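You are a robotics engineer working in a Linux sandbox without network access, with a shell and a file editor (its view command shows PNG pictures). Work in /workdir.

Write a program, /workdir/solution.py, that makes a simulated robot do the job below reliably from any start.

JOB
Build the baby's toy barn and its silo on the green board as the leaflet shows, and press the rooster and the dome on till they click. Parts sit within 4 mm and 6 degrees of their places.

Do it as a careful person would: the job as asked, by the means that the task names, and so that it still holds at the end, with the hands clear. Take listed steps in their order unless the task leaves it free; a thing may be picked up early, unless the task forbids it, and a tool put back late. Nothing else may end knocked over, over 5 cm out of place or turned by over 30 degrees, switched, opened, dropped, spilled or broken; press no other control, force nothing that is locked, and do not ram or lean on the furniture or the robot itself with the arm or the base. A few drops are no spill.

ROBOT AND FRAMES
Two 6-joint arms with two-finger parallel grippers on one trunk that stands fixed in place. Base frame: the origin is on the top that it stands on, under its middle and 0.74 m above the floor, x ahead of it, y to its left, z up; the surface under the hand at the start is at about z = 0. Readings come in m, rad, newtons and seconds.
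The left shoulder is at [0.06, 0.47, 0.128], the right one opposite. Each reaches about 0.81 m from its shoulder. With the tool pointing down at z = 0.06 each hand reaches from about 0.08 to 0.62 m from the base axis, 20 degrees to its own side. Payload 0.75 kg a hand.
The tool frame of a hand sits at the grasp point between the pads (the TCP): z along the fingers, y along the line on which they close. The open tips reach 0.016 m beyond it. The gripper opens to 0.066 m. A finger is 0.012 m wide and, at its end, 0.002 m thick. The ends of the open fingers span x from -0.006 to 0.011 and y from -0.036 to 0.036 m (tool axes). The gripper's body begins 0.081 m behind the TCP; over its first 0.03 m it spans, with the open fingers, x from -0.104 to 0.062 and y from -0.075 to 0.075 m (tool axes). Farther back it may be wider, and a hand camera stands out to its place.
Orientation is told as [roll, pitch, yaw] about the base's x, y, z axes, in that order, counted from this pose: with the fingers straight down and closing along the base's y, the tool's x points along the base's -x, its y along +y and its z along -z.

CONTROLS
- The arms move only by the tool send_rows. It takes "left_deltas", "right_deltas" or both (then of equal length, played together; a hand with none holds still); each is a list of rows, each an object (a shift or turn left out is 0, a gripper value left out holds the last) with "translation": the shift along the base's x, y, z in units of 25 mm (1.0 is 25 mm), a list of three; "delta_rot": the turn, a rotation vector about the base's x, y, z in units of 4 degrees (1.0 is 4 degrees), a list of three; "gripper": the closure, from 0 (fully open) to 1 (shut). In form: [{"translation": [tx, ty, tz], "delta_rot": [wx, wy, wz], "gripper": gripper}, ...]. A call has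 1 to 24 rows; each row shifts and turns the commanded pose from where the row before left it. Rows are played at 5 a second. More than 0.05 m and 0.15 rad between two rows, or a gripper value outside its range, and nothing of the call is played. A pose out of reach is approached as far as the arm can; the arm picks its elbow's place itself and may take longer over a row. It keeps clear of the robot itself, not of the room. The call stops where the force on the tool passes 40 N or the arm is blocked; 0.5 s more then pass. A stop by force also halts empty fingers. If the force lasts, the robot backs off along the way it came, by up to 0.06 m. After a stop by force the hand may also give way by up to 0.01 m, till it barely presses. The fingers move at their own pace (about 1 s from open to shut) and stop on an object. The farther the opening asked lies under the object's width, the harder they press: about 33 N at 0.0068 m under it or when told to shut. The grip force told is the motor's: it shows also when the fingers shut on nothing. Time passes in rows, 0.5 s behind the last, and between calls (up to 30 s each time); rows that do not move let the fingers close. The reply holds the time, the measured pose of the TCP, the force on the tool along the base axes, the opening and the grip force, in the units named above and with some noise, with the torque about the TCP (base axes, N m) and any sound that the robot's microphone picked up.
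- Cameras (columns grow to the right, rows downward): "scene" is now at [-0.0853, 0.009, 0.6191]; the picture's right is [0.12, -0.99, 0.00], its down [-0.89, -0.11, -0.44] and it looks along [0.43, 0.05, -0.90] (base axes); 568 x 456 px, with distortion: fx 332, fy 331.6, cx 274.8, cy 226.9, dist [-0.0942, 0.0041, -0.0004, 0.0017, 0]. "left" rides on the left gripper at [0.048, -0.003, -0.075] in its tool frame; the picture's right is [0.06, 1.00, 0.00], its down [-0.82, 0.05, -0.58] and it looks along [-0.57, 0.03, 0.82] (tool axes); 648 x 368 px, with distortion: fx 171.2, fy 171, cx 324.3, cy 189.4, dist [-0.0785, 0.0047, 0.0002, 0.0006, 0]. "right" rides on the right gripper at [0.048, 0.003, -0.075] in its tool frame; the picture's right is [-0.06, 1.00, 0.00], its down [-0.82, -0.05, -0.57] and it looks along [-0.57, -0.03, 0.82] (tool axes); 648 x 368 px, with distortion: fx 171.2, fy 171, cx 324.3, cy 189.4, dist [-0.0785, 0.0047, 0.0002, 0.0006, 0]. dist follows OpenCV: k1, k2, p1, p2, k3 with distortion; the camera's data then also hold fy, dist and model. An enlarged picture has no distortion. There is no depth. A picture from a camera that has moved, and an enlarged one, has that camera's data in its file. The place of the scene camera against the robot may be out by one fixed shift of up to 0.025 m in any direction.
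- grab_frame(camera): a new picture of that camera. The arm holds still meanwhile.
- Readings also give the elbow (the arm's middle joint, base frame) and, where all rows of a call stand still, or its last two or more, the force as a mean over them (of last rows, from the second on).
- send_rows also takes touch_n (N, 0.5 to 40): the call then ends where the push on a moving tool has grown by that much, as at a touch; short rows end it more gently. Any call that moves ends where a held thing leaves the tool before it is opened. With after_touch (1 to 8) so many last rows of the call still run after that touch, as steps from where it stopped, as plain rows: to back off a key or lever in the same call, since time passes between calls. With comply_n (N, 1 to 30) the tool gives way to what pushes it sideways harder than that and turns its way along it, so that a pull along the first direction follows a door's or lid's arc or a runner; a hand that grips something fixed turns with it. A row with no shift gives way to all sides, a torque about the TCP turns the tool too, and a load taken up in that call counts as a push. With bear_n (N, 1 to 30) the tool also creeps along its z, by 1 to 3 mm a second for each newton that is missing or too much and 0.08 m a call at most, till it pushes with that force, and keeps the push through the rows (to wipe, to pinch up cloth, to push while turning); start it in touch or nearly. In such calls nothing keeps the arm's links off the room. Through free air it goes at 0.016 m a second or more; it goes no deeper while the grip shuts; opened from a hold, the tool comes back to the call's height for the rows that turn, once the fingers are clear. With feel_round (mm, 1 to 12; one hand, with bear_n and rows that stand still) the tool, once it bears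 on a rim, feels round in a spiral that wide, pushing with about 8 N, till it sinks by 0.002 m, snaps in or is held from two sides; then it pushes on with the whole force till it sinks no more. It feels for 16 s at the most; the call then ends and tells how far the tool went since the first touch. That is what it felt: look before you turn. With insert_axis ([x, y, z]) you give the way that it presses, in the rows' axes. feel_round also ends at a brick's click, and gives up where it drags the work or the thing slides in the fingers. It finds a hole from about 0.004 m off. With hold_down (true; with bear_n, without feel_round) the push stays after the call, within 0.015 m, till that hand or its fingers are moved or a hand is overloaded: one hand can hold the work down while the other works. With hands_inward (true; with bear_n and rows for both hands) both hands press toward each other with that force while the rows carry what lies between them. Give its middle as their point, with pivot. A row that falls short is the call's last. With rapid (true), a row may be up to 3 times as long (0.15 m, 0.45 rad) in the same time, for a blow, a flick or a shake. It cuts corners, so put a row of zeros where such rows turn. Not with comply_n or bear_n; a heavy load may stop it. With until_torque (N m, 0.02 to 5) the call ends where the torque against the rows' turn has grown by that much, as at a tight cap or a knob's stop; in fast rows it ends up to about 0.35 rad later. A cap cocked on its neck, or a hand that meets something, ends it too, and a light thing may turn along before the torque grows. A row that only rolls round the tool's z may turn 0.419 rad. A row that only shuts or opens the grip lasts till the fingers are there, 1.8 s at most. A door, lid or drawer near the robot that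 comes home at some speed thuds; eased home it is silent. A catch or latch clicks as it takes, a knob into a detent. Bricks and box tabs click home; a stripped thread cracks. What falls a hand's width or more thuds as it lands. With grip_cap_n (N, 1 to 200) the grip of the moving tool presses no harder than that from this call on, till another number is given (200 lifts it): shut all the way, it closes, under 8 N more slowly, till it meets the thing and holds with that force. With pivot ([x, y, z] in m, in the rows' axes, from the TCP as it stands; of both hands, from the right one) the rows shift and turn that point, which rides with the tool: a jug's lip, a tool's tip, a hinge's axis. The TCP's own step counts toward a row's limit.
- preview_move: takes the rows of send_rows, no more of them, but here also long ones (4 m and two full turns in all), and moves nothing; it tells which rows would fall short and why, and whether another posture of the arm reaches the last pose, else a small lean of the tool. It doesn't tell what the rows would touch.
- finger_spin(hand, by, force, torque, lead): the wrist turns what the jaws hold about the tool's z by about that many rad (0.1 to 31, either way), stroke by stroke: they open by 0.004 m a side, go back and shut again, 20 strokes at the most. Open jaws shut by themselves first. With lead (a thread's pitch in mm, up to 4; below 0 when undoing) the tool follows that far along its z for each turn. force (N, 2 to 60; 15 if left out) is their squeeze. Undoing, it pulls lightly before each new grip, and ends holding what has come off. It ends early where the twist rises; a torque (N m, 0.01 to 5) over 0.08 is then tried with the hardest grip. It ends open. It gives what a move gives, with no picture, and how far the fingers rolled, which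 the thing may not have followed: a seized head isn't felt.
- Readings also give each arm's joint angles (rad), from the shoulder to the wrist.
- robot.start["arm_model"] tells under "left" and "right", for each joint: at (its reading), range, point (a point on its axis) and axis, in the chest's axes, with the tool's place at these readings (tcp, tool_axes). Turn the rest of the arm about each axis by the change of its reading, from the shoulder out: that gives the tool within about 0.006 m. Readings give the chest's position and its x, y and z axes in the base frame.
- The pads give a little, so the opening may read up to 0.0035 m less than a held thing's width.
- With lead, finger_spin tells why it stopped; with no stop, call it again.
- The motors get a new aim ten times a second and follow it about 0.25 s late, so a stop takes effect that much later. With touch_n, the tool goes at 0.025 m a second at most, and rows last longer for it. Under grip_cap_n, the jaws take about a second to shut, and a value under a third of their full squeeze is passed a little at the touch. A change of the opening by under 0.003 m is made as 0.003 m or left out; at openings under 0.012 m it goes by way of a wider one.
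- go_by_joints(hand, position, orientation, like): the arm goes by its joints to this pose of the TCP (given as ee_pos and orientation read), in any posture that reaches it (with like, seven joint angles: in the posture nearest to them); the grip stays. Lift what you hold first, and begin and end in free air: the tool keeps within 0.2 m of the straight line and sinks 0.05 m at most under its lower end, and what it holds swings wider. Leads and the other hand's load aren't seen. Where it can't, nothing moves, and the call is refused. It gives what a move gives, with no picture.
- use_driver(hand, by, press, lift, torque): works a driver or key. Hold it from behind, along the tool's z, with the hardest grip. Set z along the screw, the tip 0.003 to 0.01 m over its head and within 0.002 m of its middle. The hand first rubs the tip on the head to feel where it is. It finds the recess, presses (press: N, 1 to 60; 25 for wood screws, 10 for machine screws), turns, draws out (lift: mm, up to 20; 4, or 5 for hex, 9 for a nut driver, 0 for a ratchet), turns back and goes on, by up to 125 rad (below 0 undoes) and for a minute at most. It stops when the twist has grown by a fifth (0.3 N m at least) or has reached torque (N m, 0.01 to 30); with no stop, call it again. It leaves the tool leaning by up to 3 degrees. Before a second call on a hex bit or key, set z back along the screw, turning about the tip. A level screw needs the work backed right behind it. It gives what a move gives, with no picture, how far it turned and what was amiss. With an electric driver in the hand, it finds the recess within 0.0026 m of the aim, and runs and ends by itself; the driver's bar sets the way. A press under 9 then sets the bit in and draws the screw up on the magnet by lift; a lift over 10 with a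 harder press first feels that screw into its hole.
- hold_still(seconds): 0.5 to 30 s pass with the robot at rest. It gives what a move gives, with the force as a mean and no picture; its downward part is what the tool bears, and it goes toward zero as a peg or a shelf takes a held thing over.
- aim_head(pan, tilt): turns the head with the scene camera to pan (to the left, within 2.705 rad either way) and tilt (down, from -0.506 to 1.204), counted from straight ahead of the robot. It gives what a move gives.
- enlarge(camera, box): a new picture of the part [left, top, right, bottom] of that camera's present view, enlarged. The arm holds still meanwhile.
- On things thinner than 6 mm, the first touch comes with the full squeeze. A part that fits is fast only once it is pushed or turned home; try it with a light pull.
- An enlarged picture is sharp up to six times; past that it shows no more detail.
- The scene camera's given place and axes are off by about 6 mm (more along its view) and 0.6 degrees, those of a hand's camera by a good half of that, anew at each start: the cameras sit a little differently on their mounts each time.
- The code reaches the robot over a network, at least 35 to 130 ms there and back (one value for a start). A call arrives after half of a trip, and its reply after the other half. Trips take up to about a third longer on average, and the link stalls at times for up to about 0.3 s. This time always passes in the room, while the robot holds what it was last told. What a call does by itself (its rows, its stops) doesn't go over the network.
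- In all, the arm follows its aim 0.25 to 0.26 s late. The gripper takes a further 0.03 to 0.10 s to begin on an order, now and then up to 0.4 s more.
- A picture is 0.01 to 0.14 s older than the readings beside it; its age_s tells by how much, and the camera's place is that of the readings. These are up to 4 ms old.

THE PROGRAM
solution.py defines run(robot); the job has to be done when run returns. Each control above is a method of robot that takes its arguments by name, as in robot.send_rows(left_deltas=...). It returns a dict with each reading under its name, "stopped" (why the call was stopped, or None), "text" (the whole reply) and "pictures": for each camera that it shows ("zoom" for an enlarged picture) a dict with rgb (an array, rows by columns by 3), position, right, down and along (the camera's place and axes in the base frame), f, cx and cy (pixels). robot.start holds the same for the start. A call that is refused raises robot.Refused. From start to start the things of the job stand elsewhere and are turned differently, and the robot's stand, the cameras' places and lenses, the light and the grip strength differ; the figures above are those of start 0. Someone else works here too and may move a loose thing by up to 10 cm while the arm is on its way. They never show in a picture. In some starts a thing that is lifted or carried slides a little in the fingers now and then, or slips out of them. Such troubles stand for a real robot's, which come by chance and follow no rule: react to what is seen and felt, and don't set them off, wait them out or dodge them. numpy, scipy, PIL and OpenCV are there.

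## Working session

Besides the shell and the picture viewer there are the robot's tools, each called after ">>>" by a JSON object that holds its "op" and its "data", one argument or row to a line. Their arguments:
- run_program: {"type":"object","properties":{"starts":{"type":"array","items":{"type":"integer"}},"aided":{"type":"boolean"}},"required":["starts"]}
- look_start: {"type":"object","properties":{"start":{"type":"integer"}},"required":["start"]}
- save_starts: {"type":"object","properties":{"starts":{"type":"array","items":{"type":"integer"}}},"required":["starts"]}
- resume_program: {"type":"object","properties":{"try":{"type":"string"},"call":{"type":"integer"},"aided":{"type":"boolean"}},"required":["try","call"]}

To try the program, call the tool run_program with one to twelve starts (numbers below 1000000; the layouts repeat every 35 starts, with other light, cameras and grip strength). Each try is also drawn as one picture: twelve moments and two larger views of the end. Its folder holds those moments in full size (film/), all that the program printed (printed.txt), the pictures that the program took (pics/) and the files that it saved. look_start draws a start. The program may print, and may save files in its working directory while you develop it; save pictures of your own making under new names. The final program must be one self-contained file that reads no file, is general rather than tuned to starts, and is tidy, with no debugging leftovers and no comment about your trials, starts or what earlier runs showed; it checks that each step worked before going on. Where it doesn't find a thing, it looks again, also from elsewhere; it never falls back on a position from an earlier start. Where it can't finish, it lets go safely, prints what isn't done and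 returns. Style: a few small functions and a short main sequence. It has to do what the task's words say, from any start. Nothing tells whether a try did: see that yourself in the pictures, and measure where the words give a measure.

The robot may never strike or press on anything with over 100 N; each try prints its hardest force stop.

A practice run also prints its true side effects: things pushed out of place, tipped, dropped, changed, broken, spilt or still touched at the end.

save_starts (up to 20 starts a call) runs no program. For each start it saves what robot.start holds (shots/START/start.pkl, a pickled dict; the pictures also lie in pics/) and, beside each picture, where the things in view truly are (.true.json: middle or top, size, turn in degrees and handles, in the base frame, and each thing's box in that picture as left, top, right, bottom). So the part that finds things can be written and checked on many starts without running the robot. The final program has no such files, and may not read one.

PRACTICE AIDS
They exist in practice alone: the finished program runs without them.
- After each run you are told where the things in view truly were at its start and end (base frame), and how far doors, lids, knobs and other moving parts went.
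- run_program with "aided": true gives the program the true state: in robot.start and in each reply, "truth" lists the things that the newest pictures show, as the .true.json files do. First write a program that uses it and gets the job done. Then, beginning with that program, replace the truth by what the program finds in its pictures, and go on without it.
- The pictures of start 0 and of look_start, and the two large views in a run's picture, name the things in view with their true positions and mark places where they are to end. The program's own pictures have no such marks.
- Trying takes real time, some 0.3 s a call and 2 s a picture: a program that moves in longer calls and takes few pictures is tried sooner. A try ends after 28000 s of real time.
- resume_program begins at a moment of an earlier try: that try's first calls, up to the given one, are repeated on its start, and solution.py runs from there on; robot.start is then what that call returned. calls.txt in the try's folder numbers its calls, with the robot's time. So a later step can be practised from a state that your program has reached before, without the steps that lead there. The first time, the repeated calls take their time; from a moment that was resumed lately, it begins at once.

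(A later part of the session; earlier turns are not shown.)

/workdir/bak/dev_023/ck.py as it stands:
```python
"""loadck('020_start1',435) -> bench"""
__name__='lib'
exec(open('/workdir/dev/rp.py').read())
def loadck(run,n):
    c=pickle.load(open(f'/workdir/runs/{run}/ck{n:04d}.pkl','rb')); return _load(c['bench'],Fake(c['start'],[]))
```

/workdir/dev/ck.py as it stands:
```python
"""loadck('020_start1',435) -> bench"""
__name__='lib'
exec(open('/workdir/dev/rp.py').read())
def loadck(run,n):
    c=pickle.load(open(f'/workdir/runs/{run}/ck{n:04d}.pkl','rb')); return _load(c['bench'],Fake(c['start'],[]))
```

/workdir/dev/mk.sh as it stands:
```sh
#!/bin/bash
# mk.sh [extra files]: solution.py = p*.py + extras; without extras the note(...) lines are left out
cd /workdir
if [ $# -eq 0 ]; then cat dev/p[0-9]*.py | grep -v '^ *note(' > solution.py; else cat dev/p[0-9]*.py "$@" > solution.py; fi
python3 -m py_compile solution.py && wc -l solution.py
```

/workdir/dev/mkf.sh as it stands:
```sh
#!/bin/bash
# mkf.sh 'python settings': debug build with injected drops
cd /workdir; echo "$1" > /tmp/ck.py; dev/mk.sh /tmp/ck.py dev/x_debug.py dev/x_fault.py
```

```bash
cd /workdir && head -c 29000 dev/p7_job.py
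```

```text
# ---------------------------------------------------------------- taking and passing parts

def on_top(shift, angle):
    """The covariance of a thing that may have been pushed over the table (mm, degrees)."""
    return spread((shift, shift, 0.3), (0.1, 0.1, angle))


def sight(bench, arm, part, doubt):
    """Looks at a part that the hand is near. It has to be where it was, give or take the doubt (mm, degrees)."""
    if part.parent is None:
        loose = {part: spread((doubt, doubt, doubt / 2), (doubt / 4, doubt / 4, doubt))}
    elif part.parent in bench.things:
        loose = {part.parent: spread((doubt, doubt, 1), (0.3, 0.3, doubt / 2)), part: spread(1, 1.5)}
    else:
        loose = {part: spread(doubt / 4, doubt / 8) + bench.other(arm).in_grip(doubt / 3)[part]}
    if not bench.shows(bench.look(arm, loose, corners_of(loose, 3 * doubt)), part):
        raise Mishap(f"the {part.name} is not where it was")


def approach(bench, arm, part, grasp, opening):
    """Brings the fingers to a pose on a part, by sight."""
    bench.travel(arm, arm.joints_for(part.world @ grasp @ pose(-BACK * Z)), opening)
    sight(bench, arm, part, 4)
    arm.slide(part.world @ grasp @ pose(-BACK / 2 * Z))
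    sight(bench, arm, part, 1.5)
    arm.slide(part.world @ grasp, 8 * MM)
    arm.settle(part.world @ grasp, arm.hand, (1, 1, 1.2), 1.5, 8)


def grip(bench, arm, part, grasp, width):
    """Closes a hand on a part, which may be in the other hand."""
    approach(bench, arm, part, grasp, ajar(width))
    try:
        arm.grip(0)
    except Mishap:      # the robot halts if the part slides out of the other hand as this one takes it
        for each in bench.arms:
            each.sync()
        arm.grip(0)
    if not -4 * MM < arm.width - width < 2.5 * MM:
        raise Mishap(f"the {part.name} was not gripped well")
    slip = gap(inverse(part.world @ grasp) @ arm.hand.T, np.eye(4))
    part.haunts = part.haunts if bench.other(arm).held else (Frame(part.T, part.parent),)
    part.parent, part.T = arm.hand, inverse(grasp @ moved(np.eye(4), slip * [1, 0, 1, 0, 1, 0]))
    arm.held, arm.gripped, arm.pinch = part, part.T, arm.width


def release(arm):
    """Opens the fingers and draws the hand back along them."""
    width, arm.held = arm.pinch if arm.held else arm.width, None
    arm.grip(ajar(width))
    arm.slide(arm.hand.T @ pose(-BACK * Z))


def check_grip(bench, arm):
    """Sees how a part sits in the fingers."""
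    if abs(arm.width - arm.pinch) > 3 * MM:
        raise Mishap(f"the {arm.held.name} has left the fingers")
    bench.look(arm, arm.in_grip(1.5), corners_of([arm.held], 15))


def lift(bench, arm):
    """Raises the held part till it is free of what it stood in."""
    heights = np.arange(LIFTS[-1], 0.14, 10 * MM)
    room = clearance(carry(raised(arm.held.world, heights), arm.held.shape.edges[:, :3]), 0, bench.but(arm.held))
    arm.slide(raised(arm.hand.T, heights[np.argmax(room > 8 * MM)]), 8 * MM)


def best_turn(bench, arm, goal):
    """Of the turns in which the held part looks as at the goal, the least awkward: how much so, and the turn."""
    part = arm.held
    grasps = goal @ KINDS[part.name].turns @ inverse(part.T)
    costs = strain(arm, visit(grasps, entry_heights(part, goal)), arm.pinch, bench.but(part))
    return costs.min(), KINDS[part.name].turns[costs.argmin()]


def choose_hand(bench, giver, goal):
    """Passes the held part to the other hand if that one can better take it to the goal. Gives who holds it."""
    part, taker, direct = giver.held, bench.other(giver), best_turn(bench, giver, goal)[0]
    if direct < DETOUR + 1 or not passes(part):
        return giver
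    cost, *way = best_handover(part, giver, [(0, inverse(part.T), giver.pinch)], taker, goal, bench.but(part))
    note('HANDOVER direct %.1f pass %.1f' % (direct, cost))
    if direct <= cost + DETOUR:
        return giver
    bench.travel(giver, giver.joints_for(way[1] @ inverse(part.T)))
    check_grip(bench, giver)
    grip(bench, taker, part, *way[2:])
    release(giver)
    bench.go_home(giver)
    check_grip(bench, taker)
    return taker


def resting_places(bench, part):
    """Where a part can be put aside: a wall in a free slot of its stand, anything else on the table."""
    if "wall" not in part.name:
        spots = free_spots(part, bench.but(part))[:12]
        return [Frame(spot @ rest) for rest in [np.eye(4)] + resting_poses(part)[::9] for spot in spots]
    stand = next(thing for thing in bench.things if thing.name == "stand")
    slots = [Frame(pose(np.array(place) * MM), stand) for _, place in CONTENTS["stand"]]
    return [slot for slot in slots if all(np.linalg.norm(slot.place - wall.place) > 0.01 for wall in bench.on(stand))]


def set_down(bench, arm, wish=None):
    """Puts the held part aside: where it is wished, if the hand can, or else on a free spot."""
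    part = arm.held
    spots = ([] if wish is None else [Frame(wish)]) + resting_places(bench, part)
    if spots and spots[0].parent:
        arm = choose_hand(bench, arm, spots[0].world)
    spot = next((spot for spot in spots if np.isfinite(best_turn(bench, arm, spot.world)[0])), None)
    if spot is None:
        raise Mishap(f"there is no spot for the {part.name}")
    if spot.parent:
        return put(bench, arm, spot)
    spot = spot.T @ best_turn(bench, arm, spot.T)[1]
    bench.travel(arm, arm.joints_for(arm.grasp_for(part, raised(spot, HOVER))))
    check_grip(bench, arm)
    arm.slide(arm.grasp_for(part, raised(spot, GAP)), 6 * MM)
    arm.settle(raised(spot, -MM), part, (3, 3, 1.2), 1, 8)
    part.parent, part.T = None, raised(part.world, spot[2, 3] - part.place[2])
    release(arm)


def choose_leg(bench, parts, goal):
    """The best leg by which one of these parts gets to the goal, or nearer to it."""
    choices = []
    for part in parts:
        for T in twins(part):
            part.T = T
            choices.append((best_way(bench.arms, part, goal, bench.but(part)), T))
    leg, T = min(choices, key=lambda choice: choice[0].cost)
    leg.part.T = T
    note('LEG', leg.part.name, leg.arm.name, 'cost %.1f' % leg.cost, 'spot', leg.spot is not None, 'axis', leg.grasp[:3, 2], leg.grasp[:3, 3] * 1000)
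    if np.isinf(leg.cost):
        bench.forget(leg.part)
        raise Mishap(f"neither arm can get at the {leg.part.name}")
    return leg


def fetch(bench, parts, goal):
    """Gets one of these parts into a hand that can take it to the goal."""
    for _ in range(4):
        arm, spot = next((arm for arm in bench.arms if arm.held), None), None
        if arm is None:
            leg = choose_leg(bench, parts, goal)
            arm, spot = leg.arm, leg.spot
            bench.go_home(bench.other(arm))
            grip(bench, arm, leg.part, leg.grasp, leg.width)
            lift(bench, arm)
        check_grip(bench, arm)
        if arm.held in parts:
            arm = choose_hand(bench, arm, goal if spot is None else spot)
            if spot is None and np.isfinite(best_turn(bench, arm, goal)[0]):
                return arm
        set_down(bench, arm, spot)
    raise Mishap(f"no hand got a good hold of the {parts[0].name}")


# ---------------------------------------------------------------- fitting parts

Entry = namedtuple("Entry", "tip mouth depth")      # a frame on the held part, where it goes in, and how far (mm)
ASIDE = np.array([0 * X, 0 * X, Y, -Y, X, -X])      # to which side of a mouth a tip is aimed, from try to try
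STIR = np.array([(0, 0, 0), (1, 1, 0), (1, -1, 0), (-1, -1, 0), (-1, 1, 0), (0, 0, 0)]) * [1.5, 2, 0]


def watch(bench, arm, goal, seats, place):
    """Looks at the held part, at a place on its way to the goal and at the loose parts there."""
    part, loose = arm.held, {goal.root: on_top(1, 0.4), **arm.in_grip(0.7)}
    loose.update({seat: play(seat, seat.world, (0.3, 0.3, 0.1), 0.7) for seat in seats})
    views = bench.look(arm, loose, np.vstack([corners_of([part] + seats), place + box((-35,) * 3, (35,) * 3) * MM]))
    if bench.denies(views, part):
        raise Mishap(f"the {part.name} is not where it was in the fingers")


def arrive(bench, arm, goal):
    """Brings the held part over its goal, and the other hand's camera beside it."""
    part, base = arm.held, goal.root
    bench.travel(arm, arm.joints_for(arm.grasp_for(part, raised(goal.world, entry_heights(part, goal.world)[-1]))))
    bench.stand_by(arm, visit(arm.grasp_for(part, goal.world), entry_heights(part, goal.world)))
    views = bench.look(arm, {base: on_top(3, 1), **arm.in_grip(1.5)}, corners_of([base, part]))
    if not bench.shows(views, base) or not bench.shows(views, part):
        raise Mishap(f"the {base.name} or the {part.name} is not where it was")


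def offset(frame, T):
    """The step, in the axes of a pose, from that pose to a frame."""
    return gap(inverse(T) @ frame.world, np.eye(4))


def inside(entry):
    x, y, z = offset(entry.tip, entry.mouth.world)[:3] / MM
    return z < -2.5 and abs(x) < 6 and abs(y) < 3


def enter(bench, arm, goal, entries, seats, shift):
    """Brings each tip in turn over its mouth, this exactly (mm), and lowers it in. What isn't in is tried anew."""
    part, shift, checks, sinks = arm.held, np.array(shift), 0, []
    for _ in range(24):
        if not (entries_left := list(itertools.dropwhile(inside, entries))):
            return
        if np.isinf(best_turn(bench, arm, goal.world)[0]):
            raise Mishap(f"the {part.name} has slid too far in the fingers")
        tip, mouth, depth = entries_left[0]
        aim = mouth.world @ pose(ASIDE[sinks.count(tip) % len(ASIDE)] * np.minimum(3 * shift, 1.3) * MM)
        above = arm.arc(arm.joints_for(arm.grasp_for(tip, aim)), GAP)
        hover = arm.pose_at(above) @ inverse(arm.hand.T) @ tip.world
        miss = abs(offset(tip, hover))
        note('   miss', len(entries_left), offset(tip, hover))
        if checks > 4 or checks and (miss[:3] < [1.5, 1.5, 2] * shift * MM).all() and miss[3:].max() < 3 * DEG:
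            arm.sink(tip.place[2] - mouth.place[2] + depth * MM)
            checks, sinks = 0, sinks + [tip]
        else:
            if (rise := max(entry.mouth.place[2] - entry.tip.place[2] for entry in entries_left)) > -MM:
                arm.slide(raised(arm.hand.T, rise + GAP + 2 * MM), 6 * MM)
            if abs(offset(tip, hover)[:3]).max() > GAP or miss[3:].max() > 3 * DEG:
                arm.slide(arm.grasp_for(tip, hover), 6 * MM)
            arm.settle(hover, tip, shift, (1.5, 1.5, 0.6))
            checks += 1
        watch(bench, arm, goal, seats, mouth.place)
        note('   sunk' if not checks else '   at', offset(tip, mouth.world), 'F', arm.force)
    raise Mishap(f"the {part.name} did not go in")


def off_groove(wall, post):
    """Whether a wall's lower corner has come half way down a post outside its groove."""
    ends = np.outer([1, -1], np.vstack(wall.shape.corners)[:, 0].max() * X)
    x, y, z = min(carry(inverse(post.world) @ wall.world, ends), key=lambda end: np.linalg.norm(end[:2]))
    return z < 66 * MM and max(abs(x), abs(y)) > 8.9 * MM


def lower(bench, arm, goal, seats, patience):
    """Slides the held part down by sight, and eases it so many times where it binds. Tells if it got to its place."""
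    part, aim, height = arm.held, np.inf, np.inf
    while True:
        before, (*aside, height) = height, offset(part, goal.world)[:3]
        note('   lower', offset(part, goal.world), 'F', arm.force)
        binds = height > min(aim + 6 * MM, before - MM)
        if height < 2.5 * MM or binds and not patience:
            return height < 4 * MM
        if binds or np.linalg.norm(aside) > 2.3 * MM:
            arm.settle(raised(goal.world, height + 2 * MM), part, (0.7, 0.7, 2), 1, 6)
        aim, patience = height - 25 * MM if height > 30 * MM else -MM, patience - binds
        arm.slide(arm.grasp_for(part, raised(goal.world, aim)), 5 * MM)
        watch(bench, arm, goal, seats, goal.place)
        if any(seat.name == "post" and off_groove(part, seat) for seat in seats):
            note('   off groove')
            return False


def press(arm, frame, most):
    """Presses straight down with a frame on the hand, harder and harder, till it clicks or gives way."""
    seat = aim = frame.world
    for force in range(3, most + 1, 3):
        if arm.clicked or arm.force[2] > most or frame.place[2] < seat[2, 3] - 4 * MM:
            break
        aim = raised(pose(0.6 * (seat - frame.world)[:3, 3] * [1, 1, 0]) @ aim, frame.place[2] - aim[2, 3])
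        arm.push(frame, aim, force)
        note('   push', force, gap(inverse(seat) @ frame.world, np.eye(4)), 'F', arm.force)
    arm.push(frame, raised(seat, frame.place[2] - seat[2, 3]), 0)


def groove(post, goal):
    """The top of that groove of a post which faces a wall's place, turned like that place."""
    tops = carry(post.world, ring(5.2, 99, 4) * MM)
    mouth = Frame(pose(min(tops, key=lambda top: np.linalg.norm(top - goal.place)), goal.world[:3, :3]))
    mouth.attach(post)
    return mouth


def fit_wall(bench, arm, goal):
    """Tips a wall so that one lower corner goes into its groove first, then the other; then slides it down.

    On the way the wall is stirred a little, so that an end which has come down beside its groove finds it.
    """
    wall, posts, entries = arm.held, [], []
    half = np.vstack(wall.shape.corners)[:, 0].max()
    side = np.sign((inverse(wall.world) @ arm.camera.world)[0, 3])
    for end, room, depth in ((side, 2.3, 8), (-side, 1.0, 8)):
        corner = end * half * X
        posts.append(min(bench.placed("post"), key=lambda post: np.linalg.norm(post.place - carry(goal.world, corner))))
        mouth = groove(posts[-1], goal)
        mouth.T = mouth.T @ pose(-end * room * MM * X) @ about(Y, side * min(7.5 * MM / half, 8.5 * DEG))
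        entries.append(Entry(Frame(pose(corner), wall), mouth, depth))
    enter(bench, arm, goal, entries, posts, (0.8, 0.22, 1.5))
    for height in (66, 38, 26, 38):
        stirred = arm.grasp_for(wall, goal.world @ pose((STIR + height * Z) * MM))
        arm.slide(stirred[0], 4 * MM)
        arm.follow(arm.joints_for(stirred), 1.5 * MM)
        if lower(bench, arm, goal, posts, 0):
            return
    if any(off_groove(wall, post) for post in posts):
        raise Mishap(f"the {wall.name} has missed a groove")


def fit_part(bench, arm, goal):
    """Puts the held part into its socket or over its peg, and presses it if it is one that clicks."""
    part, seats = arm.held, [] if goal.parent is goal.root else [goal.parent]
    mouth = Frame(pose(entry_depth(part, goal.world) * Z), goal)
    enter(bench, arm, goal, [Entry(part, mouth, 7)], seats, (0.5, 0.5, 1.5))
    if lower(bench, arm, goal, seats, 3) and part.name in BUTTONS:
        press(arm, part, 30)


def inspect(bench, arm, part, fall=0.0):
    """Sees where a part has come to rest, which may have sunk by up to so much since it was let go."""
    part.world = raised(part.world, -fall / 2)
    loose = {part.root: on_top(1, 0.4), part: spread((1.5, 1.5, 1.5 + fall / 2 / MM), 1.5)}
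    if not bench.shows(bench.look(arm, loose, corners_of([part], 30)), part):
        raise Mishap(f"the {part.name} is not where it was put")


def put(bench, arm, goal):
    """Fits the held part into its place and lets go of it."""
    part, goal.T = arm.held, goal.T @ best_turn(bench, arm, goal.world)[1]
    part.haunts += (goal,)
    arrive(bench, arm, goal)
    try:
        (fit_wall if "wall" in part.name and goal.root is bench.board else fit_part)(bench, arm, goal)
    except Mishap:
        if not arm.clicked:
            raise
    part.attach(goal.parent)
    if part.name in BUTTONS and part.place[2] < goal.place[2] + 4 * MM:
        part.world = goal.world
    release(arm)
    inspect(bench, arm, part, max(part.place[2] - goal.place[2], 0))


def press_home(bench, part):
    """Presses a part that lies loosely in its place, with the edge of the shut fingertips."""
    button, ways = pose(np.array(BUTTONS[part.name]) * MM), []
    turns = about(Z, np.arange(0, 360, 20 if part.name == "dome" else 180) * DEG)
    for arm, lean in itertools.product(bench.arms, range(-48, 49, 12)):
        edge = np.array([2.5 - 4.5 * np.sign(lean), 0, 16]) * MM
        touches = button @ turns @ about(Z, 90 * DEG) @ about(Y, lean * DEG) @ DOWN @ pose(-edge)
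        costs = strain(arm, visit(part.world @ touches, LIFTS[:1]), 0, bench.but(part)) + (lean / 30) ** 2
        ways.append((costs.min(), arm, touches[costs.argmin()], edge))
    cost, arm, touch, edge = min(ways, key=lambda way: way[0])
    if np.isinf(cost):
        raise Mishap(f"neither arm can press the {part.name}")
    bench.go_home(bench.other(arm))
    approach(bench, arm, part, raised(touch, MM), 0)
    press(arm, Frame(pose(edge), arm.hand), 42)
    arm.slide(arm.hand.T @ pose(-BACK * Z))
    inspect(bench, arm, part)


# ---------------------------------------------------------------- the job

# The leaflet's steps: each part with its place (mm) and its turn (degrees) on the board.
STEPS = [("post", (x, y, 8), 0) for x, y in SOCKETS] + [
    ("window wall", (-40, 48, 22), 0), ("end wall", (-110, 0, 22), 90), ("end wall", (30, 0, 22), 90),
    ("door wall", (-40, -48, 22), 0), ("roof", (-40, 0, 101), 0), ("rooster", (-40, 0, 187), 0),
    ("drum", (100, 0, 22), 0), ("drum", (100, 0, 70), 0), ("dome", (100, 0, 118), 0)]
ROOF = [step[0] for step in STEPS].index("roof")
BUTTONS = {"rooster": (-2.5, 0, 33.7), "dome": (0, 0, 34)}      # where to press the parts that click


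def goal_of(bench, step):
    """The frame of a step's place. The rooster's rides on the roof, the others on the board."""
    name, place, yaw = step
    goal = Frame(pose(np.array(place) * MM) @ about(Z, yaw * DEG), bench.board)
    for roof in bench.placed("roof") if name == "rooster" else ():
        goal.world = pose(carry(roof.world, 86 * MM * Z), goal.world[:3, :3])
        goal.attach(roof)
    return goal


def sits(part, goal):
    """Whether a part is within 4 mm, at its foot and at its middle, and within 6 degrees of its place."""
    axis = np.outer([0, np.vstack(part.shape.corners)[:, 2].max() / 2], Z)
    off = np.linalg.norm(carry(part.world, axis) - carry(goal.world, axis), axis=1).max()
    askew = min(np.linalg.norm(gap(T, part.world)[3:]) for T in goal.world @ KINDS[part.name].turns)
    return off < 4 * MM and (askew < 6 * DEG or part.name in ("drum", "dome"))


def seated(bench, step):
    """The part that sits in a step's place, if any."""
    return next((part for part in bench.placed(step[0]) if sits(part, goal_of(bench, step))), None)


def undone(bench):
    """The steps that are still to do. What is under the roof was checked before that went on."""
    steps = STEPS[ROOF:] if seated(bench, STEPS[ROOF]) else STEPS
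    return [step for step in steps if not (step[0] in bench.clicked if step[0] in BUTTONS else seated(bench, step))]


def spares(bench, step, within=np.inf):
    """The parts that could fill a step's place, this near to it as seen from above."""
    used, place = [seated(bench, other) for other in STEPS], goal_of(bench, step).place
    return [thing for thing in bench.but(*used)
            if thing.name == step[0] and np.linalg.norm((thing.place - place)[:2]) < within]


def build(bench, step):
    """Does one step, and sees that the part sits in its place and has clicked if it should."""
    goal = goal_of(bench, step)
    for arm in bench.arms:
        arm.clicked = False
    try:
        if part := seated(bench, step):
            press_home(bench, part)
        else:
            put(bench, fetch(bench, spares(bench, step, 20 * MM) or spares(bench, step), goal.world), goal)
    finally:
        bench.clicked.update(step[0] for arm in bench.arms if arm.clicked)
    note('PLACED', step[0], *[offset(p, goal.world) for p in bench.placed(step[0]) if np.linalg.norm(p.place - goal.place) < 0.03])
    if step in undone(bench):
        raise Mishap(f"the {step[0]} is not home yet")


def clear_hands(bench):
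    """Takes both hands out from among the things, and home."""
    reply = bench.robot.hold_still(seconds=1)
    for arm in bench.arms:
        arm.read(reply)
        if arm.held and abs(arm.width - arm.pinch) > 3 * MM:
            bench.forget(arm.held)
            arm.held = None
    for arm in sorted((arm for arm in bench.arms if arm.away), key=lambda arm: bool(arm.held)):
        if arm.held:
            lift(bench, arm)
        elif clearance(*arm.balls(arm.joints, arm.width), bench.things) < 15 * MM:
            release(arm)
        bench.go_home(arm)


def recover(bench):
    """Brings the hands clear, and sees where everything is."""
    clear_hands(bench)
    for arm in bench.arms:
        arm.sync()
    bench.take_stock()


def empty_hands(bench):
    """Sets down what the hands hold, and takes them clear."""
    for arm in bench.arms:
        if arm.held:
            set_down(bench, arm)
    clear_hands(bench)


def insist(bench, action, *arguments):
    """Carries out an action. After a mishap it takes stock and tries again.

    If the mishaps go on, it learns the arms' errors afresh and takes the part anew.
    """
    for attempt in range(12):
        try:
            if attempt:
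                recover(bench)
            for arm in bench.arms if attempt % 4 == 2 and bench.board else ():
                bench.calibrate(arm)
            if attempt in (4, 8):
                empty_hands(bench)
            return action(*arguments)
        except Mishap as mishap:
            print("Mishap:", mishap)
            for arm in bench.arms:
                arm.snags += [arm.joints] * arm.away
    raise Unfinished("too many mishaps")


def prepare(bench):
    """Clears the view, learns the robot's errors and finds the parts."""
    for arm in bench.arms:
        arm.sync()
        arm.follow([arm.arc(arm.joints, 0.1), arm.home], PACE, OPEN)
        bench.find_fingers(arm)
    bench.find_wall()
    bench.find_board()
    bench.find_fixture("leaflet", np.arange(0.42, 0.66, 0.07), np.arange(-0.3, 0.31, 0.1))
    bench.find_fixture("carton", np.arange(0.62, 0.73, 0.05), np.arange(-0.65, -0.24, 0.05))
    for arm in bench.arms:
        insist(bench, bench.calibrate, arm)
    bench.lost = [new_group(name) for name in ("stand", "holder", "roof", "drum", "drum", "dome", "rooster")]
    insist(bench, bench.find)


def stuck(bench):
    """The steps that aren't done, though a part is at their place."""
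    return [step for step in undone(bench) if spares(bench, step, 20 * MM)]


def advance(bench):
    """Does the first step that isn't done. A wall that is stuck comes before it, since it pushes the rest aside."""
    if stuck(bench):
        recover(bench)
        for arm in bench.arms:
            bench.survey(arm, 2)
    for step in [step for step in stuck(bench) if "wall" in step[0]][-1:] or undone(bench)[:1]:
        build(bench, step)


def assemble(bench):
    """Does the steps in their order, till a last look with the hands clear finds them all done."""
    for _ in range(2 * len(STEPS)):
        insist(bench, advance, bench)
        if not undone(bench):
            insist(bench, recover, bench)
        if not undone(bench):
            return
    raise Unfinished("the parts don't stay in their places")


def let_go(bench):
    """Sets down what the hands still hold, and takes them clear."""
    try:
        clear_hands(bench)
        empty_hands(bench)
    except (Mishap, bench.robot.Refused) as reason:
        print("The hands could not be cleared:", reason)


def run(robot):
    bench = Bench(robot)
    try:
        prepare(bench)
        assemble(bench)
        print("Done: the barn and its silo stand, and the rooster and the dome have clicked.")
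    except (Unfinished, Mishap, robot.Refused) as reason:
        print("Stopped:", reason)
        let_go(bench)
        print("Not done:", ", ".join(step[0] for step in (undone(bench) if bench.board else STEPS)))
```

```bash
cd /workdir && tail -c +29001 dev/p7_job.py; echo ------; cat dev/x_fault.py; echo -----; cat dev/x_debug.py
```

```text
------


# ================================================================ development only: drops in mid-carry
_DROPS=dict(globals().get('DROPS',{'drum':4,'dome':1,'roof':2})); _armed=[None]; _rng=[None]; _since=[0]
_travel=Bench.travel
def travel(self,arm,q,opening=None):
    if _rng[0] is None: _rng[0]=np.random.default_rng(int(abs(arm.robot.start['pictures']['scene']['f'])*1000))
    if arm.held and _DROPS.get(arm.held.name,0)>0 and abs(q-arm.home).max()>0.1 and _since[0]<2: _armed[0]=arm
    try: _travel(self,arm,q,opening)
    finally: _armed[0]=None
Bench.travel=travel
_put=put
def put(bench,arm,goal):
    _put(bench,arm,goal); _since[0]=0
def _send_rows(s,**k):
    call=Spy.__getattr__(s,'send_rows'); arm=_armed[0]
    if arm is None or arm.name+'_deltas' not in k or len(k[arm.name+'_deltas'])<6: return call(**k)
    key=arm.name+'_deltas'; rows=list(k[key]); i=int(_rng[0].integers(0,len(rows)-4)); _armed[0]=None
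    _DROPS[arm.held.name]-=1; _since[0]+=1
    rows[i]=dict(rows[i],gripper=0.0); call(**{key:rows[:i+4]}); r=dict(call(**{key:[{'gripper':1.0}]*2}))
    print('Mishap injected:',arm.held.name,'row',i,'of',len(rows),'at',r[arm.name+'_ee_pos']); r['stopped']='injected drop'
    return r
Spy.send_rows=_send_rows
if globals().get('NOBARN'):
    def undone(bench):
        return [step for step in STEPS[-3:] if not (step[0] in bench.clicked if step[0] in BUTTONS else seated(bench, step))]
    _assemble=assemble
    def _roof(bench):
        goal=goal_of(bench,STEPS[ROOF]); goal.T=raised(goal.T,0.03); _since[0]=0
        arm=fetch(bench,spares(bench,STEPS[ROOF]),goal.world)
        goal.T=goal.T@best_turn(bench,arm,goal.world)[1]
        bench.travel(arm,arm.joints_for(arm.grasp_for(arm.held,raised(goal.world,0.04))))
        _DROPS['roof']=0; set_down(bench,arm); clear_hands(bench)
    def assemble(bench):
        try: _assemble(bench); print('Done silo')
        except Unfinished as e: print('Stopped silo',e); bench.lost=[]
        insist(bench,_roof,bench); print('Done roof')
-----


# ================================================================ development only
import pickle, base64, traceback, time as _time
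np.set_printoptions(precision=1, suppress=True, linewidth=200)
def st(d): return np.r_[d[:3]/MM,d[3:]/DEG]
def note(*a): print(*[st(x) if isinstance(x,np.ndarray) and x.shape==(6,) else x for x in a])
def overlay(view,things,others):
    im=view.rgb[...,::-1].copy()
    for t in traces_of([view],things,others):
        off,cl=t.offsets(3)
        for p,o,c in zip(t.pixels,off,cl):
            cv2.circle(im,(int(p[0]*16),int(p[1]*16)),12,(0,255,0) if c>0 and abs(o)<1.2 else (0,255,255) if c>0 else (255,0,255),-1,cv2.LINE_AA,4)
    return im
class Spy:
    def __init__(s,robot): s.r=robot; s.start=robot.start; s.Refused=robot.Refused; s.n=0; s.t=0; s.truth={}; s.pics=[]
    def __getattr__(s,name):
        def call(**k):
            r=getattr(s.r,name)(**k); s.n+=1; s.t=r.get('t',s.t); s.last=r
            if r.get('stopped'): print(f'  STOPPED c{s.n} t{s.t}',r['stopped'],'|',' '.join(l for l in r['text'].split('\n') if 'width' in l or 'contact' in l or 'ee_pos' in l or 'joint' in l))
            for line in r['text'].split('\n'):
                if 'hear' in line.lower(): print(f'  SOUND c{s.n}',line)
                elif name=='send_rows' and not r.get('stopped') and not line.startswith(('left_','right_','t:','chest','head','truth','left joints','right joints')): print(f'  TEXT c{s.n}',line[:300])
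            if name=='enlarge': s.pics.append(r['pictures']['zoom'])
            return r
        return call
def _save(b):
    ids={}; out=[]
    def enc(o):
        if isinstance(o,Spy): return ('robot',)
        for k,v in SHAPES.items():
            if o is v: return ('shape',k)
        if isinstance(o,(Bench,Arm,Frame,Shape)):
            if id(o) not in ids:
                ids[id(o)]=len(out); out.append(None); out[ids[id(o)]]=(type(o).__name__,{k:enc(v) for k,v in o.__dict__.items() if k not in('send',)})
            return ('ref',ids[id(o)])
        if isinstance(o,list): return ('list',[enc(v) for v in o])
        if isinstance(o,tuple): return ('tuple',[enc(v) for v in o])
        return ('raw',o)
    enc(b); return pickle.dumps(out)
def _load(out,robot):
    out=pickle.loads(out); objs=[object.__new__(globals()[n]) for n,_ in out]
    def dec(e):
        return robot if e[0]=='robot' else SHAPES[e[1]] if e[0]=='shape' else objs[e[1]] if e[0]=='ref' else [dec(v) for v in e[1]] if e[0]=='list' else tuple(dec(v) for v in e[1]) if e[0]=='tuple' else e[1]
    for o,(n,d) in zip(objs,out):
        o.__dict__.update({k:dec(v) for k,v in d.items()})
    return objs[0]
def _lens(r): return {'pictures':{k:dict(p,rgb=np.zeros(p['rgb'].shape[:2]+(0,))) for k,p in r.start['pictures'].items()}}
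def _snap(bench,*args):
    bench.args=list(args); s=_save(bench); del bench.args; bench.robot.pics.clear(); return s
def _keep(tag,snap,robot):
    pickle.dump((snap,_lens(robot),[dict(p,rgb=cv2.imencode('.jpg',p['rgb'],[1,95])[1]) for p in robot.pics]),open(f'{tag}.pkl','wb'))
_n=[0]
_look=Bench.look
def look(self,arm,loose,points):
    other=self.other(arm); before={f:f.T.copy() for f in (arm.hand,other.hand,*loose)}; snap=_snap(self,arm,list(loose),list(loose.values()),points)
    try: views=_look(self,arm,loose,points)
    except Mishap:
        _n[0]+=1; _keep(f'L{_n[0]:03d}',snap,self.robot); print(f'L{_n[0]:03d} c{self.robot.n} denied'); raise
    _n[0]+=1; _keep(f'L{_n[0]:03d}',snap,self.robot)
    s=f'L{_n[0]:03d} c{self.robot.n} t{self.robot.t:.0f} {arm.name[0]} hand{st(gap(arm.hand.T,before[arm.hand]))}'
    if other.away: s+=f' obs{st(gap(other.hand.T,before[other.hand]))}'
    for f in loose: s+=f' {f.name[:5]}{st(gap(f.T,before[f]))}'+','.join('%.2f/%d'%support([v],f,self.screens()) for v in views)
    print(s.replace('  ',' ').replace('[ ','['),flush=True)
    return views
Bench.look=look
_spot=Bench.spot
def spot(self,group,wide,arm):
    snap=_snap(self,group,arm,wide.camera); ok=_spot(self,group,wide,arm); _n[0]+=1; root=group[0]
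    self.robot.pics.insert(0,dict(rgb=wide.rgb,f=wide.f,cx=wide.centre[0]+.5,cy=wide.centre[1]+.5)); _keep(f'S{_n[0]:03d}',snap,self.robot)
    print(f'S{_n[0]:03d} c{self.robot.n}',root.name,ok,root.place*1000,'yaw %.1f'%(heading(root.world)/DEG),'up %.2f'%root.world[2,2],'pics',len(self.robot.pics)-1,arm and arm.name,flush=True)
    return ok
Bench.spot=spot
_settle=Arm.settle
def settle(self,goal,frame,shift,angle,*a):
    log=[]; send=self.send
    def spy(*b,**k):
        send(*b,**k); log.append(st(gap(inverse(goal)@frame.world,np.eye(4))))
    log.append(st(gap(inverse(goal)@frame.world,np.eye(4)))); self.send=spy
    try: _settle(self,goal,frame,shift,angle,*a)
    finally: del self.send
    tol=np.r_[np.broadcast_to(shift,3),np.broadcast_to(angle,3)]
    print('     settle',len(log)-1,' '.join('%s%.1f'%('xyzabc'[abs(l/tol).argmax()],(l/tol)[abs(l/tol).argmax()]) for l in log))
Arm.settle=settle
_ck=globals().get('CK'); _ck=_ck and pickle.loads(base64.b64decode(_ck)); _only=globals().get('ONLY',99)
def _check(bench,what):
    r=bench.robot; print(f'==== {what} call {r.n} t{r.t:.0f}',flush=True)
    pickle.dump(dict(n=r.n,what=what,bench=_save(bench),start=_lens(r)),open(f'ck{r.n:04d}.pkl','wb'))
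_build=build
def build(bench,step):
    _check(bench,f'STEP {STEPS.index(step)+1} {step[0]}')
    if STEPS.index(step)>=_only: raise Unfinished('enough')
    _build(bench,step)
_recover=recover
def recover(bench):
    _check(bench,'RECOVER'); _recover(bench)
if _ck:
    def prepare(bench):
        if _ck['what']=='RECOVER': recover(bench)
    def _init(self,robot):
        b=_load(_ck['bench'],robot); self.__dict__=b.__dict__; robot.start=_ck['start']; robot.n=_ck['n']
    Bench.__init__=_init
_run=run
def run(robot):
    import sys, builtins
    log=open('log.txt','w'); brief=[]
    def quiet(*a,**k):
        line=' '.join(map(str,a)); log.write(line+'\n'); log.flush()
        if line.startswith(('Mishap','Stopped','Not done','Done','Traceback')): builtins.print(line[-600:])
    globals()['print']=quiet
    try: _run(Spy(robot))
    except Exception: print('Traceback '+traceback.format_exc())
```

```bash
cd /workdir && dev/mkf.sh "DROPS={'post':1,'door wall':0,'rooster':1}" && mkdir -p bak/v37 && cp dev/p[0-9]*.py bak/v37/ && df -h /workdir | tail -1 && du -sh runs
```

```text
2215 solution.py
/dev/vda        252G   17G   65G  21% /
15G	runs
```

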